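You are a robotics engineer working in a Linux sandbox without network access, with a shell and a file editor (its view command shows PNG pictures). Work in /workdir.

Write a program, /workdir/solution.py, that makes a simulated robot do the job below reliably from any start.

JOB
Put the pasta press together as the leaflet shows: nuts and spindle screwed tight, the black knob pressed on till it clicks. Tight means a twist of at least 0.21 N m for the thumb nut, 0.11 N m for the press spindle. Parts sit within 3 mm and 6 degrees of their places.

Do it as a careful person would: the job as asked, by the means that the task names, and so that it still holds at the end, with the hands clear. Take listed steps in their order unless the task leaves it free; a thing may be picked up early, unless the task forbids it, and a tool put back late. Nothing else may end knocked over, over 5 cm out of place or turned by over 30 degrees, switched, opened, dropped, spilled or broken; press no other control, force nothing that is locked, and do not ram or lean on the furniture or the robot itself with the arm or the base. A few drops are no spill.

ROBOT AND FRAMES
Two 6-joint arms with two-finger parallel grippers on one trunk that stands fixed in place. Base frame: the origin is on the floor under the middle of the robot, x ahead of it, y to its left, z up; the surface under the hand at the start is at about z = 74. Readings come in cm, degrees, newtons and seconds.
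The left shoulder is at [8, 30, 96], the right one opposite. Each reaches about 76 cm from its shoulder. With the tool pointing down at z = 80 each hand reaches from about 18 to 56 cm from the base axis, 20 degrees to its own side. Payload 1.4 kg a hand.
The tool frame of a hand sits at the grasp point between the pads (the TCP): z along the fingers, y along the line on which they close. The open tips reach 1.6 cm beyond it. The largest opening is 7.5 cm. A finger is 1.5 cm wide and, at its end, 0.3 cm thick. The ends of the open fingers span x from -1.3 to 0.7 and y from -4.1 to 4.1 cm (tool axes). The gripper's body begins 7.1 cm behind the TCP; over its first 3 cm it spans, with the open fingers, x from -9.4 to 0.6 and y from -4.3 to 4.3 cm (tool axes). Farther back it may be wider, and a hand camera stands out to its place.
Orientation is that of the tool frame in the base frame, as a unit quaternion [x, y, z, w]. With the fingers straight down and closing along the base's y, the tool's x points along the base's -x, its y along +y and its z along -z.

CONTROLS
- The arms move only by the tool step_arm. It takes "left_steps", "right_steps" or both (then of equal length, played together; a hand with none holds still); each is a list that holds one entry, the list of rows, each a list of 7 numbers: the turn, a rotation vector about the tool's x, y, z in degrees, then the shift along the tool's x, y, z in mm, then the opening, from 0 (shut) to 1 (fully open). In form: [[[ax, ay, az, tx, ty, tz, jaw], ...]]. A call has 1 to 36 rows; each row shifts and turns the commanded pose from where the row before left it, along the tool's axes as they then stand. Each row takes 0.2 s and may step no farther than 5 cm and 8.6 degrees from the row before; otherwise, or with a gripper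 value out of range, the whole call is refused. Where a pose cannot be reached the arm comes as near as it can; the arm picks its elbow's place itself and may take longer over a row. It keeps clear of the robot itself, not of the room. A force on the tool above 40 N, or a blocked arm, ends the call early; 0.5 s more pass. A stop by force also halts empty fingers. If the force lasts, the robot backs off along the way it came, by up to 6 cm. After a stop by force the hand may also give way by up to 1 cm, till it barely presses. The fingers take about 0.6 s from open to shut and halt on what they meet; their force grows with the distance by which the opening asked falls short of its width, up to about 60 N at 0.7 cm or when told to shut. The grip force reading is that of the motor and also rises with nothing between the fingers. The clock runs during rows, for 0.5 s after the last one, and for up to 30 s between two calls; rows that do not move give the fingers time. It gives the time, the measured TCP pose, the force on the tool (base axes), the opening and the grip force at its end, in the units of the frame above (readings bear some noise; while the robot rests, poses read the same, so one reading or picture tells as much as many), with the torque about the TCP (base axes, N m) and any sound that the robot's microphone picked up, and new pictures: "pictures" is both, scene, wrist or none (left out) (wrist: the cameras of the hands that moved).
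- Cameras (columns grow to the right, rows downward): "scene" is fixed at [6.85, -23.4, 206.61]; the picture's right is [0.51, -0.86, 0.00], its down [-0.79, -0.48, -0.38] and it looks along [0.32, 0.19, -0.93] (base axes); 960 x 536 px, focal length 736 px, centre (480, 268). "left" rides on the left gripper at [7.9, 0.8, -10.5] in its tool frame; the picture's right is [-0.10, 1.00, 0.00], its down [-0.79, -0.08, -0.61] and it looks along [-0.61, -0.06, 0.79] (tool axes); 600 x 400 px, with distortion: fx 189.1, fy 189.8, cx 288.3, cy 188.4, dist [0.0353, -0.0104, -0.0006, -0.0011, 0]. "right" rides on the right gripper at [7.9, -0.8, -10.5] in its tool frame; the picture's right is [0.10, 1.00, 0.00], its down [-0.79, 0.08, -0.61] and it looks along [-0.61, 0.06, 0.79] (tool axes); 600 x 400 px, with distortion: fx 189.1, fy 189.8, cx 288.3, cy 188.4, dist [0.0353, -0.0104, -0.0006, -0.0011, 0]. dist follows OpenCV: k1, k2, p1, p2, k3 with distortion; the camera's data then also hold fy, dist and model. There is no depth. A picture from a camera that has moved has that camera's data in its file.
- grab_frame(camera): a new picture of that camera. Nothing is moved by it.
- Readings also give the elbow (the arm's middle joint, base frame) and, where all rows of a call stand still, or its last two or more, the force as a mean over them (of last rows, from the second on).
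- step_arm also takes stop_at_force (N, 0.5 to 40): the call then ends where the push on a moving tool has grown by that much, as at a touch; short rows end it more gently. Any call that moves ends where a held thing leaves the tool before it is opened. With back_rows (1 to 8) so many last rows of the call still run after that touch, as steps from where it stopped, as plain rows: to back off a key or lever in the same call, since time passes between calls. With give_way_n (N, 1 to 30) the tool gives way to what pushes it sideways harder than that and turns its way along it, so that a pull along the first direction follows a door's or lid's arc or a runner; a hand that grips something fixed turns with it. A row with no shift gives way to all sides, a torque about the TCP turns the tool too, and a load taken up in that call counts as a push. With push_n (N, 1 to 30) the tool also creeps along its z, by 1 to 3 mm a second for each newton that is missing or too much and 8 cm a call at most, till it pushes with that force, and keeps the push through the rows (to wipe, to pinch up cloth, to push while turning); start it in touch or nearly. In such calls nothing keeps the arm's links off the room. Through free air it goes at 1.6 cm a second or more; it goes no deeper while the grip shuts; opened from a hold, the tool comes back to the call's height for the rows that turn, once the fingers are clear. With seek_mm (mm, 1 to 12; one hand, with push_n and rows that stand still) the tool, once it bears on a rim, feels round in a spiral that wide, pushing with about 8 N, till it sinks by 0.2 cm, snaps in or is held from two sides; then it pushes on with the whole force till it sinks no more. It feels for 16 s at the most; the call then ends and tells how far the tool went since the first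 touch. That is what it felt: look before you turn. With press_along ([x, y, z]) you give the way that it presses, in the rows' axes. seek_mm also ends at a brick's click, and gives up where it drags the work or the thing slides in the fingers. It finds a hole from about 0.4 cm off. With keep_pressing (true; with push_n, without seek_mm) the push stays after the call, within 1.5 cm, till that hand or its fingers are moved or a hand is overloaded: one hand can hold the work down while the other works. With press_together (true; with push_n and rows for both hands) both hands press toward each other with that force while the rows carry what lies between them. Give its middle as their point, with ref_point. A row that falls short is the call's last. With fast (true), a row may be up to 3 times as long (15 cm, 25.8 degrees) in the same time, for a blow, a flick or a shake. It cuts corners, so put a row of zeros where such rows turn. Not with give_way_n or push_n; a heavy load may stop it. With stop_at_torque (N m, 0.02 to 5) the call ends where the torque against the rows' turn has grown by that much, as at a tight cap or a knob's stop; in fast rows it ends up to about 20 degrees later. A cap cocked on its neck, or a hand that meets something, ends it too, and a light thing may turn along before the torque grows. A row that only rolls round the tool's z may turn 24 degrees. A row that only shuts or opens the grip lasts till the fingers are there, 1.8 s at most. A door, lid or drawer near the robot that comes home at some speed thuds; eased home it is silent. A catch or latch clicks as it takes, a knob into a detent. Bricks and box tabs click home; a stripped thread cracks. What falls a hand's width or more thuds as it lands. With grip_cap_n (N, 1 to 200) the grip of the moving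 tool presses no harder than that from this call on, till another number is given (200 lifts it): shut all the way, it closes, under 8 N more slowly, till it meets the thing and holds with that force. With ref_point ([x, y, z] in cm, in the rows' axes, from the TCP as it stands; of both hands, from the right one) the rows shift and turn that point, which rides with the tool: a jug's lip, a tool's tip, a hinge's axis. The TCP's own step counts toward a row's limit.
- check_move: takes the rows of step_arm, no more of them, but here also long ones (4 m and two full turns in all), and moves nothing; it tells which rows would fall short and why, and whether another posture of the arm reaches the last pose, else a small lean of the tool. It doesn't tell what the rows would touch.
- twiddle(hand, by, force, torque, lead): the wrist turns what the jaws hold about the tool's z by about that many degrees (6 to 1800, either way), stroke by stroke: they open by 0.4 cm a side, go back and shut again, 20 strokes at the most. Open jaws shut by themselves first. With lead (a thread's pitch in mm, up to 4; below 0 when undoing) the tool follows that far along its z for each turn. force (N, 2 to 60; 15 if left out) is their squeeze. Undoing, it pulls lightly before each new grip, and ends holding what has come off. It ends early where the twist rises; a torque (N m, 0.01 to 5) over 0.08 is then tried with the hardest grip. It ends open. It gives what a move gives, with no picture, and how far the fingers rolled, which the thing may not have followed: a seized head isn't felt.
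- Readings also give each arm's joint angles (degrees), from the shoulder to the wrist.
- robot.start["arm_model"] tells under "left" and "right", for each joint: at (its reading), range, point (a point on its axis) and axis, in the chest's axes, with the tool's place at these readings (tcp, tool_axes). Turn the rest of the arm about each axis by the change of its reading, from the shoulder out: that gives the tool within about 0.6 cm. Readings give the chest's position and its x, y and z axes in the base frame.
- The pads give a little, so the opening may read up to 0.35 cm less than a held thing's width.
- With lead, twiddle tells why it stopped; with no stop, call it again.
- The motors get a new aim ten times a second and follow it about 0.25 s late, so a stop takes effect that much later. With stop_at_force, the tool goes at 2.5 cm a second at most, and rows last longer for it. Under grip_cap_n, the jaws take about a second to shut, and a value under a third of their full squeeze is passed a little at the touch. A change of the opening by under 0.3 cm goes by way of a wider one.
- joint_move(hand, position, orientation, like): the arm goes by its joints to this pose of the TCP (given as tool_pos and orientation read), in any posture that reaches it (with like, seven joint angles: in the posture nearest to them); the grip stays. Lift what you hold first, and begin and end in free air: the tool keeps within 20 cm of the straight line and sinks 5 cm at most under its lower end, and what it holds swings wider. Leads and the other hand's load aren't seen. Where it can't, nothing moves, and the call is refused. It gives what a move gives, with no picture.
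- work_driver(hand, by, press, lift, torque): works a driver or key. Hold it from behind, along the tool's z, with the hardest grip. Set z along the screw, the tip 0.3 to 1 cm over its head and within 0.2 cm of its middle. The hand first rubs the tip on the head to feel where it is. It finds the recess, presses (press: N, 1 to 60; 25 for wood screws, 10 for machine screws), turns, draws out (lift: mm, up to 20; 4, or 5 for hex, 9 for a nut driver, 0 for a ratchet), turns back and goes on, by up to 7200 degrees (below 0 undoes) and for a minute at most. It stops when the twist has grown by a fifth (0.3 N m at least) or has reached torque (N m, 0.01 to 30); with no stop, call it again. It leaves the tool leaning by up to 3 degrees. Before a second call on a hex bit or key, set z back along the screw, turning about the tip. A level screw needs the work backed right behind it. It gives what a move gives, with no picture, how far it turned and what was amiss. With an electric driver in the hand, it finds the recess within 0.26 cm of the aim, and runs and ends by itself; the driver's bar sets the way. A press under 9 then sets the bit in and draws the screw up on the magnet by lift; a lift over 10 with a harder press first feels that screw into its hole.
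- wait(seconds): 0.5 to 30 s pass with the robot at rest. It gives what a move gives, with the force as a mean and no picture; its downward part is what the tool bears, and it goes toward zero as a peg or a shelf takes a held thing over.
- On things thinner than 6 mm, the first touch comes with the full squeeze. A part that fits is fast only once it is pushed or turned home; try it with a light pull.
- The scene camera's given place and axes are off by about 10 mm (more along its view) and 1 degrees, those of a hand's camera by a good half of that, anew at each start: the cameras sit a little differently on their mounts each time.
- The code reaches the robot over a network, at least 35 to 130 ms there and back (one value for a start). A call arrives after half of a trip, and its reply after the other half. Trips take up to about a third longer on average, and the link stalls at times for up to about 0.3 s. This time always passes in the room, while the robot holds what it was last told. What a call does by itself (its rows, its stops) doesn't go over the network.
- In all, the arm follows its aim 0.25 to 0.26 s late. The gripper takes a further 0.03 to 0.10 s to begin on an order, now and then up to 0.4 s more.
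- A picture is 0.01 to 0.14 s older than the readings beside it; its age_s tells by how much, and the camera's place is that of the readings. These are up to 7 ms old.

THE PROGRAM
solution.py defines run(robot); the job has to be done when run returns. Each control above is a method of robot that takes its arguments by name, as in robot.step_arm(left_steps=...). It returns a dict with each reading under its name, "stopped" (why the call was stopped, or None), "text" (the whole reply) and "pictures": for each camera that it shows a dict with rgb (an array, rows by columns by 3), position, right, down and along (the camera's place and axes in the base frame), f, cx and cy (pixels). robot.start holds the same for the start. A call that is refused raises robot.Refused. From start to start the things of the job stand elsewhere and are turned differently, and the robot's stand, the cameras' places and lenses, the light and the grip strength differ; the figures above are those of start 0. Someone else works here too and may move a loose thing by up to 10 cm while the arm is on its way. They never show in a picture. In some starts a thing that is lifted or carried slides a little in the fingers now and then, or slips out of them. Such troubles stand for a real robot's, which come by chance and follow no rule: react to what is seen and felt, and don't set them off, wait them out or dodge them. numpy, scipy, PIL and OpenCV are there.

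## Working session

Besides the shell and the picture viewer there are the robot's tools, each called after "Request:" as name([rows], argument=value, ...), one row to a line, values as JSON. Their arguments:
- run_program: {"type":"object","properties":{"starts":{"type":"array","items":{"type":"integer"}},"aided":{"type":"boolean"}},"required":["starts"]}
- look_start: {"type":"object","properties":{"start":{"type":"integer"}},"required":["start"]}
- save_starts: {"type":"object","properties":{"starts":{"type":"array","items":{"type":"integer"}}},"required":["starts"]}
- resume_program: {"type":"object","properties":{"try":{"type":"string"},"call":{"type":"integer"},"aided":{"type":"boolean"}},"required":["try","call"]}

Start 0 reads:
time_s: 0.0
left_tool_pos: [39.79, 30.05, 88.63]
left_orientation: [0.001, 1.0, -0.004, 0.002]
left_contact_force: [0.0, -0.3, -0.3]
left_ft_torque: [-0.01, 0.02, 0.03]
left_opening: 7.5
left_grip_force: 0.0
left_joint angles: [-0.3, 26.6, 0.0, 93.1, 60.1, 89.5, -0.3]
left_elbow: [19.8, 30.1, 119.58]
right_tool_pos: [39.88, -30.09, 88.45]
right_orientation: [-0.003, 1.0, -0.003, 0.003]
right_contact_force: [0.0, 0.1, 0.0]
right_ft_torque: [0.0, 0.0, 0.01]
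right_opening: 7.5
right_grip_force: 0.0
right_joint angles: [0.0, 26.8, 0.0, 93.2, 59.6, 90.3, -0.2]
right_elbow: [19.89, -30.0, 119.6]
chest position: [0.01, -0.01, 96.01]
chest axes: [[1.0, 0.0, 0.0], [0.0, 1.0, 0.0], [0.0, 0.0, 1.0]]
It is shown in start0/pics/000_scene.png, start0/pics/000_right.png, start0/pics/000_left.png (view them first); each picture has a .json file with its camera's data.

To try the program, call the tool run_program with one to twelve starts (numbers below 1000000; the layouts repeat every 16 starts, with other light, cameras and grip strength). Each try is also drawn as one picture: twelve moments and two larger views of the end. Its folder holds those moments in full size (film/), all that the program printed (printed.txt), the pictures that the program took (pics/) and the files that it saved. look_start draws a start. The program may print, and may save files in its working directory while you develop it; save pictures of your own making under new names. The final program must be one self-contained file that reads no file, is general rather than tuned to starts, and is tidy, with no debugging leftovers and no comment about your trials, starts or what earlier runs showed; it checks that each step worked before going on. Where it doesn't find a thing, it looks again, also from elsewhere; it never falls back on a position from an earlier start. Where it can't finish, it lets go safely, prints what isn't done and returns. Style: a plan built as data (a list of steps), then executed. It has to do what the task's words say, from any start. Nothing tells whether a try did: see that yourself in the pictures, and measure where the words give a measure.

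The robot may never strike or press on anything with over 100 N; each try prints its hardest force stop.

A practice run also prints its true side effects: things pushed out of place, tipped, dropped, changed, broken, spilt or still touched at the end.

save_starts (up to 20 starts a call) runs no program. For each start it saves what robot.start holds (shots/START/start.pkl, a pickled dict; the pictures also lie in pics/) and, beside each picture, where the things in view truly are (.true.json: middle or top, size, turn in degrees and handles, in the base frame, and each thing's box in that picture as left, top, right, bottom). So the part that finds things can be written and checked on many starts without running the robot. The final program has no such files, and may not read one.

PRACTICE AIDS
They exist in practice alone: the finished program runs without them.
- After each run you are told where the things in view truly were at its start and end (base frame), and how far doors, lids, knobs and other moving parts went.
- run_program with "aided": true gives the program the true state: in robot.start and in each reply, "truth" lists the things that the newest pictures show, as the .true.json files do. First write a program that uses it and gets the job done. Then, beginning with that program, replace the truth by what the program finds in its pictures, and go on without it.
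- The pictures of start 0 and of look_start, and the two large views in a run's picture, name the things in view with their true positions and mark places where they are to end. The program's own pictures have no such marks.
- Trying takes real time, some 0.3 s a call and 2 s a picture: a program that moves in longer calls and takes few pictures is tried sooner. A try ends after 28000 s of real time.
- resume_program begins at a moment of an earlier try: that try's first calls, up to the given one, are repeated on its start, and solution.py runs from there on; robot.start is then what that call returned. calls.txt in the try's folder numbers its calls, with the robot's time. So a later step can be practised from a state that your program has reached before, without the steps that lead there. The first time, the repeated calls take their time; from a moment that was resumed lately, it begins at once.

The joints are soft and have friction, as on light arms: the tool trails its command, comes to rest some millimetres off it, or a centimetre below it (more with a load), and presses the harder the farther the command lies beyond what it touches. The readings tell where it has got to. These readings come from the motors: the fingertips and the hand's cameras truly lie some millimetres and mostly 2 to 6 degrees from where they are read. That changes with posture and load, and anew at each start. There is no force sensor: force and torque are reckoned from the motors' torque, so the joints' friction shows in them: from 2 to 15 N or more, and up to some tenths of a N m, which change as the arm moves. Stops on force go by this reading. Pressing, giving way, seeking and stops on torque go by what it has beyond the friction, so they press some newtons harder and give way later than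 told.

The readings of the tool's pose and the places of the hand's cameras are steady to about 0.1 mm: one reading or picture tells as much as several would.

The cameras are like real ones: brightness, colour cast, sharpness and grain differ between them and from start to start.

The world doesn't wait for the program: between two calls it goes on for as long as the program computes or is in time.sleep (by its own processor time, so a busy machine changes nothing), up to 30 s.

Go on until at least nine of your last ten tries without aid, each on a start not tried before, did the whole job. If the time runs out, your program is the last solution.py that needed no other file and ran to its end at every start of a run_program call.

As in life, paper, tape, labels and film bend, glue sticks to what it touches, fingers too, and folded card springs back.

```bash
cd /workdir && ls -laR . | head -60 && cat start0/pics/*.json && nproc && free -g
```

```text
.:
total 16
drwxr-xr-x  4 agent agent 4096 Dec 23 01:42 .
drwxr-xr-x 22 root  root  4096 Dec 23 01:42 ..
drwxr-xr-x  2 agent agent 4096 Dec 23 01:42 pics
drwxr-xr-x  3 agent agent 4096 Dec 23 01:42 start0

./pics:
total 8
drwxr-xr-x 2 agent agent 4096 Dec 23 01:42 .
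drwxr-xr-x 4 agent agent 4096 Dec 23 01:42 ..

./start0:
total 12
drwxr-xr-x 3 agent agent 4096 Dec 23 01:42 .
drwxr-xr-x 4 agent agent 4096 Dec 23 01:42 ..
drwxr-xr-x 2 agent agent 4096 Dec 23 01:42 pics

./start0/pics:
total 1292
drwxr-xr-x 2 agent agent   4096 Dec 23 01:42 .
drwxr-xr-x 3 agent agent   4096 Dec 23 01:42 ..
-rw-r--r-- 1 agent agent    275 Jan  1  1970 000_left.json
-rw-r--r-- 1 agent agent 306974 Jan  1  1970 000_left.png
-rw-r--r-- 1 agent agent    277 Jan  1  1970 000_right.json
-rw-r--r-- 1 agent agent 285794 Jan  1  1970 000_right.png
-rw-r--r-- 1 agent agent    195 Jan  1  1970 000_scene.json
-rw-r--r-- 1 agent agent 706690 Jan  1  1970 000_scene.png
{"position": [31.9, 30.92, 99.05], "right": [0.0997, 0.995, -0.0064], "down": [0.7849, -0.0747, 0.6151], "along": [0.6115, -0.0664, -0.7885], "f": 189.1, "cx": 288.3, "cy": 188.4, "fy": 189.8, "dist": [0.0353, -0.0104, -0.0006, -0.0011, 0], "model": "radial", "age_s": 0.021}{"position": [31.96, -30.87, 98.92], "right": [-0.1011, 0.9948, -0.0054], "down": [0.7822, 0.0829, 0.6175], "along": [0.6147, 0.0582, -0.7866], "f": 189.1, "cx": 288.3, "cy": 188.4, "fy": 189.8, "dist": [0.0353, -0.0104, -0.0006, -0.0011, 0], "model": "radial", "age_s": 0.047}{"position": [6.85, -23.4, 206.61], "right": [0.5134, -0.8581, 0.0], "down": [-0.7948, -0.4755, -0.3772], "along": [0.3237, 0.1936, -0.9261], "f": 736.3, "cx": 480.0, "cy": 268.0, "age_s": 0.041}2
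               total        used        free      shared  buff/cache   available
Mem:               3           0           3           0           0           3
Swap:              0           0           0
```

View /workdir/start0/pics/000_scene.png

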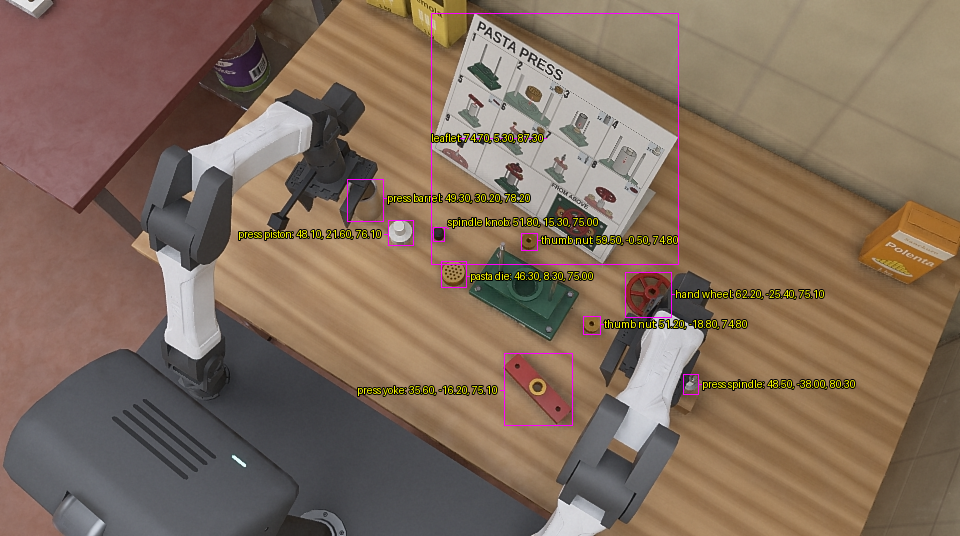

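View /workdir/start0/pics/000_right.png

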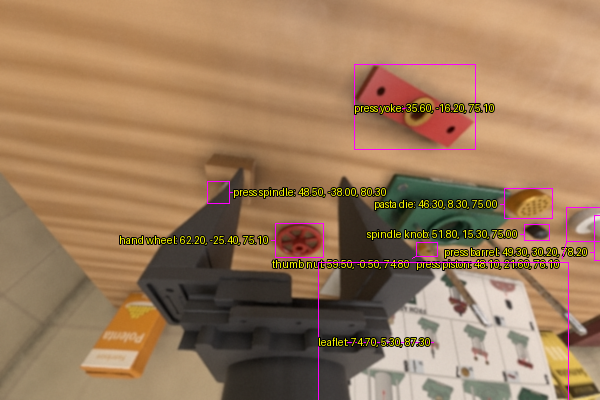

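View /workdir/start0/pics/000_left.png

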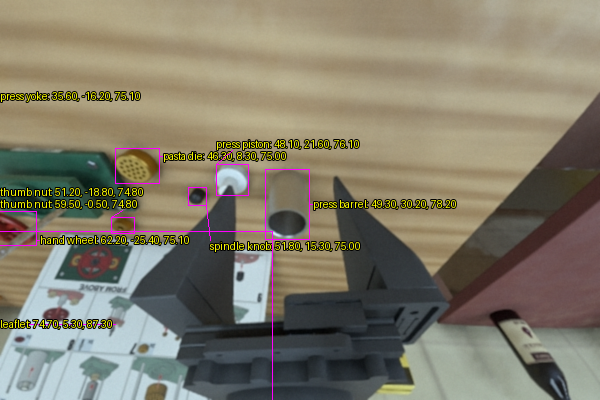

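Request:
save_starts(starts=[0,1,2,3,4,5,6,7,8,9,10,11,12,13,14,15])

```text
shots/0: start.pkl, pics/000_scene.true.json, pics/000_right.true.json, pics/000_left.true.json
shots/1: start.pkl, pics/000_scene.true.json, pics/000_right.true.json, pics/000_left.true.json
shots/2: start.pkl, pics/000_scene.true.json, pics/000_right.true.json, pics/000_left.true.json
shots/3: start.pkl, pics/000_scene.true.json, pics/000_right.true.json, pics/000_left.true.json
shots/4: start.pkl, pics/000_scene.true.json, pics/000_right.true.json, pics/000_left.true.json
shots/5: start.pkl, pics/000_scene.true.json, pics/000_right.true.json, pics/000_left.true.json
shots/6: start.pkl, pics/000_scene.true.json, pics/000_right.true.json, pics/000_left.true.json
shots/7: start.pkl, pics/000_scene.true.json, pics/000_right.true.json, pics/000_left.true.json
shots/8: start.pkl, pics/000_scene.true.json, pics/000_right.true.json, pics/000_left.true.json
shots/9: start.pkl, pics/000_scene.true.json, pics/000_right.true.json, pics/000_left.true.json
shots/10: start.pkl, pics/000_scene.true.json, pics/000_right.true.json, pics/000_left.true.json
shots/11: start.pkl, pics/000_scene.true.json, pics/000_right.true.json, pics/000_left.true.json
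shots/12: start.pkl, pics/000_scene.true.json, pics/000_right.true.json, pics/000_left.true.json
shots/13: start.pkl, pics/000_scene.true.json, pics/000_right.true.json, pics/000_left.true.json
shots/14: start.pkl, pics/000_scene.true.json, pics/000_right.true.json, pics/000_left.true.json
shots/15: start.pkl, pics/000_scene.true.json, pics/000_right.true.json, pics/000_left.true.json
```

```bash
cd /workdir && ls -R shots | head -30; cat shots/0/pics/*scene*.true.json; python3 -c "
import pickle
d=pickle.load(open('shots/0/start.pkl','rb'))
for k,v in d.items():
    if k!='pictures': print(k,':',v)
for k,v in d['pictures'].items(): print(k,{a:(b if a!='rgb' else b.shape) for a,b in v.items()})
"; python3 -V; pip list 2>/dev/null
```

```text
shots:
0
1
10
11
12
13
14
15
2
3
4
5
6
7
8
9

shots/0:
pics
start.pkl

shots/0/pics:
000_left.json
000_left.png
000_left.true.json
000_right.json
000_right.png
000_right.true.json
000_scene.json
{"time_s": 0.0, "things": [{"name": "pasta die", "centre": [46.3, 8.3, 75.0], "size": [4.6, 4.6, 2.0], "yaw": -73.0, "tilt": 0, "foot_top_z": [74.0, 76.0], "box": [441, 261, 466, 287]}, {"name": "press barrel", "centre": [49.3, 30.2, 78.2], "size": [5.6, 5.6, 8.5], "yaw": -82.0, "tilt": 0, "foot_top_z": [74.0, 82.5], "box": [347, 179, 383, 221]}, {"name": "press piston", "centre": [48.1, 21.6, 76.1], "size": [4.6, 4.6, 4.2], "yaw": -118.0, "tilt": 0, "foot_top_z": [74.0, 78.2], "box": [388, 220, 413, 245]}, {"name": "press yoke", "centre": [35.6, -16.2, 75.1], "size": [13.8, 3.6, 2.2], "yaw": -106.0, "tilt": 0, "foot_top_z": [74.0, 76.2], "box": [504, 353, 572, 425]}, {"name": "hand wheel", "centre": [62.2, -25.4, 75.1], "size": [9.4, 9.4, 2.3], "yaw": -97.0, "tilt": 0, "foot_top_z": [74.0, 76.3], "box": [625, 272, 671, 317]}, {"name": "thumb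 nut", "centre": [59.5, -0.5, 74.8], "size": [3.0, 3.0, 1.6], "yaw": -76.0, "tilt": 0, "foot_top_z": [74.0, 75.6], "box": [521, 233, 537, 250]}, {"name": "thumb nut", "centre": [51.2, -18.8, 74.8], "size": [3.0, 3.0, 1.6], "yaw": -97.0, "tilt": 0, "foot_top_z": [74.0, 75.6], "box": [583, 316, 600, 334]}, {"name": "press spindle", "centre": [48.5, -38.0, 80.3], "size": [2.8, 2.8, 11.0], "yaw": -90.0, "tilt": 0, "foot_top_z": [74.8, 85.8], "box": [683, 374, 698, 394]}, {"name": "spindle knob", "centre": [51.8, 15.3, 75.0], "size": [2.2, 2.2, 2.1], "yaw": -99.0, "tilt": 0, "foot_top_z": [74.0, 76.1], "box": [433, 227, 444, 241]}, {"name": "leaflet", "centre": [74.7, 5.3, 87.3], "size": [42.0, 19.3, 26.5], "yaw": -95.0, "tilt": 0, "foot_top_z": [74.0, 100.5], "box": [431, 13, 678, 264]}]}stopped : None
text : time_s: 0.0
left_tool_pos: [39.79, 30.05, 88.63]
left_orientation: [0.001, 1.0, -0.004, 0.002]
left_contact_force: [0.0, -0.3, -0.3]
left_ft_torque: [-0.01, 0.02, 0.03]
left_opening: 7.5
left_grip_force: 0.0
left_joint angles: [-0.3, 26.6, 0.0, 93.1, 60.1, 89.5, -0.3]
left_elbow: [19.8, 30.1, 119.58]
right_tool_pos: [39.88, -30.09, 88.45]
right_orientation: [-0.003, 1.0, -0.003, 0.003]
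right_contact_force: [0.0, 0.1, 0.0]
right_ft_torque: [0.0, 0.0, 0.01]
right_opening: 7.5
right_grip_force: 0.0
right_joint angles: [0.0, 26.8, 0.0, 93.2, 59.6, 90.3, -0.2]
right_elbow: [19.89, -30.0, 119.6]
chest position: [0.01, -0.01, 96.01]
chest axes: [[1.0, 0.0, 0.0], [0.0, 1.0, 0.0], [0.0, 0.0, 1.0]]
time_s : 0.0
left_tool_pos : [39.79, 30.05, 88.63]
left_orientation : [0.001, 1.0, -0.004, 0.002]
left_contact_force : [0.0, -0.3, -0.3]
left_ft_torque : [-0.01, 0.02, 0.03]
left_opening : 7.5
left_grip_force : 0.0
left_joint angles : [-0.3, 26.6, 0.0, 93.1, 60.1, 89.5, -0.3]
left_elbow : [19.8, 30.1, 119.58]
right_tool_pos : [39.88, -30.09, 88.45]
right_orientation : [-0.003, 1.0, -0.003, 0.003]
right_contact_force : [0.0, 0.1, 0.0]
right_ft_torque : [0.0, 0.0, 0.01]
right_opening : 7.5
right_grip_force : 0.0
right_joint angles : [0.0, 26.8, 0.0, 93.2, 59.6, 90.3, -0.2]
right_elbow : [19.89, -30.0, 119.6]
chest position : [0.01, -0.01, 96.01]
chest axes : [[1.0, 0.0, 0.0], [0.0, 1.0, 0.0], [0.0, 0.0, 1.0]]
arm_model : {'left': {'at': [-0.26, 26.65, 0.0, 93.07, 60.08, 89.53, -0.33], 'range': [[-148.0, 173.0], [-88.0, 118.0], [0.0, 0.0], [2.0, 175.0], [-88.0, 88.0], [2.0, 178.0], [-118.0, 118.0]], 'point': [[6.0, 30.0, -4.09], [8.0, 30.01, 0.0], [8.0, 30.01, 0.0], [19.84, 30.06, 23.6], [44.09, 30.17, 16.66], [48.07, 30.19, 9.28], [44.13, 30.14, 5.73]], 'axis': [[0.0, 0.0, -1.0], [-0.0045, 1.0, 0.0], [0.0, 0.0, 0.0], [-0.0045, 1.0, 0.0], [-0.0045, 1.0, 0.0], [1.0, 0.0045, 0.0035], [-0.0036, 0.0082, 1.0]], 'slides': [False, False, False, False, False, False, False], 'tcp': [39.78, 30.04, -7.38], 'tool_axes': [[-1.0, 0.0012, -0.0036], [0.0012, 1.0, -0.0082], [0.0036, -0.0082, -1.0]]}, 'right': {'at': [0.03, 26.77, 0.0, 93.23, 59.57, 90.34, -0.24], 'range': [[-148.0, 173.0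], [-88.0, 118.0], [0.0, 0.0], [2.0, 175.0], [-88.0, 88.0], [2.0, 178.0], [-118.0, 118.0]], 'point': [[6.0, -30.0, -4.09], [8.0, -30.0, 0.0], [8.0, -30.0, 0.0], [19.89, -29.99, 23.57], [44.11, -29.98, 16.52], [48.11, -29.98, 9.15], [44.19, -30.0, 5.59]], 'axis': [[0.0, 0.0, 1.0], [-0.0005, 1.0, 0.0], [0.0, 0.0, 0.0], [-0.0005, 1.0, 0.0], [-0.0005, 1.0, 0.0], [-1.0, -0.0005, -0.0075], [0.0075, -0.006, -1.0]], 'slides': [False, False, False, False, False, False, False], 'tcp': [39.89, -30.1, -7.55], 'tool_axes': [[-1.0, -0.0047, -0.0074], [-0.0047, 1.0, -0.006], [0.0075, -0.006, -1.0]]}}
scene {'position': array([  6.85, -23.4 , 206.61]), 'right': array([ 0.5134, -0.8581,  0.    ]), 'down': array([-0.7948, -0.4755, -0.3772]), 'along': array([ 0.3237,  0.1936, -0.9261]), 'f': 736.3, 'cx': 480.0, 'cy': 268.0, 'age_s': 0.041, 'rgb': (536, 960, 3)}
right {'position': array([ 31.96, -30.87,  98.92]), 'right': array([-0.1011,  0.9948, -0.0054]), 'down': array([0.7822, 0.0829, 0.6175]), 'along': array([ 0.6147,  0.0582, -0.7866]), 'f': 189.1, 'cx': 288.3, 'cy': 188.4, 'fy': 189.8, 'dist': array([ 0.0353, -0.0104, -0.0006, -0.0011,  0.    ]), 'model': 'radial', 'age_s': 0.047, 'rgb': (400, 600, 3)}
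left {'position': array([31.9 , 30.92, 99.05]), 'right': array([ 0.0997,  0.995 , -0.0064]), 'down': array([ 0.7849, -0.0747,  0.6151]), 'along': array([ 0.6115, -0.0664, -0.7885]), 'f': 189.1, 'cx': 288.3, 'cy': 188.4, 'fy': 189.8, 'dist': array([ 0.0353, -0.0104, -0.0006, -0.0011,  0.    ]), 'model': 'radial', 'age_s': 0.021, 'rgb': (400, 600, 3)}
Python 3.13.15
```

```bash
cd /workdir && python3 -c "
import numpy, scipy, cv2, PIL
print(numpy.__version__, scipy.__version__, cv2.__version__, PIL.__version__)
"; python3 -c "import matplotlib; print(matplotlib.__version__)"; python3 -c "import torch"; which gcc g++; mkdir -p tmp; python3 -c "
import cv2, numpy as np
for k in range(4):
    ims=[cv2.imread(f'shots/{i}/pics/000_scene.png') for i in range(4*k,4*k+4)]
    cv2.imwrite(f'tmp/m{k}.png',np.vstack([np.hstack(ims[:2]),np.hstack(ims[2:])]))
im=cv2.imread('shots/0/pics/000_scene.png')[0:280,420:700]
cv2.imwrite('tmp/leaf.png',cv2.resize(im,None,fx=5,fy=5,interpolation=cv2.INTER_CUBIC))
"
```

```text
2.3.5 1.16.1 4.12.0 12.3.0Traceback (most recent call last):
  File "<string>", line 1, in <module>
    import matplotlib; print(matplotlib.__version__)
    ^^^^^^^^^^^^^^^^^
ModuleNotFoundError: No module named 'matplotlib'
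Traceback (most recent call last):
  File "<string>", line 1, in <module>
    import torch
ModuleNotFoundError: No module named 'torch'
which: no gcc in (/usr/local/sbin:/usr/local/bin:/usr/sbin:/usr/bin:/sbin:/bin)
which: no g++ in (/usr/local/sbin:/usr/local/bin:/usr/sbin:/usr/bin:/sbin:/bin)
```

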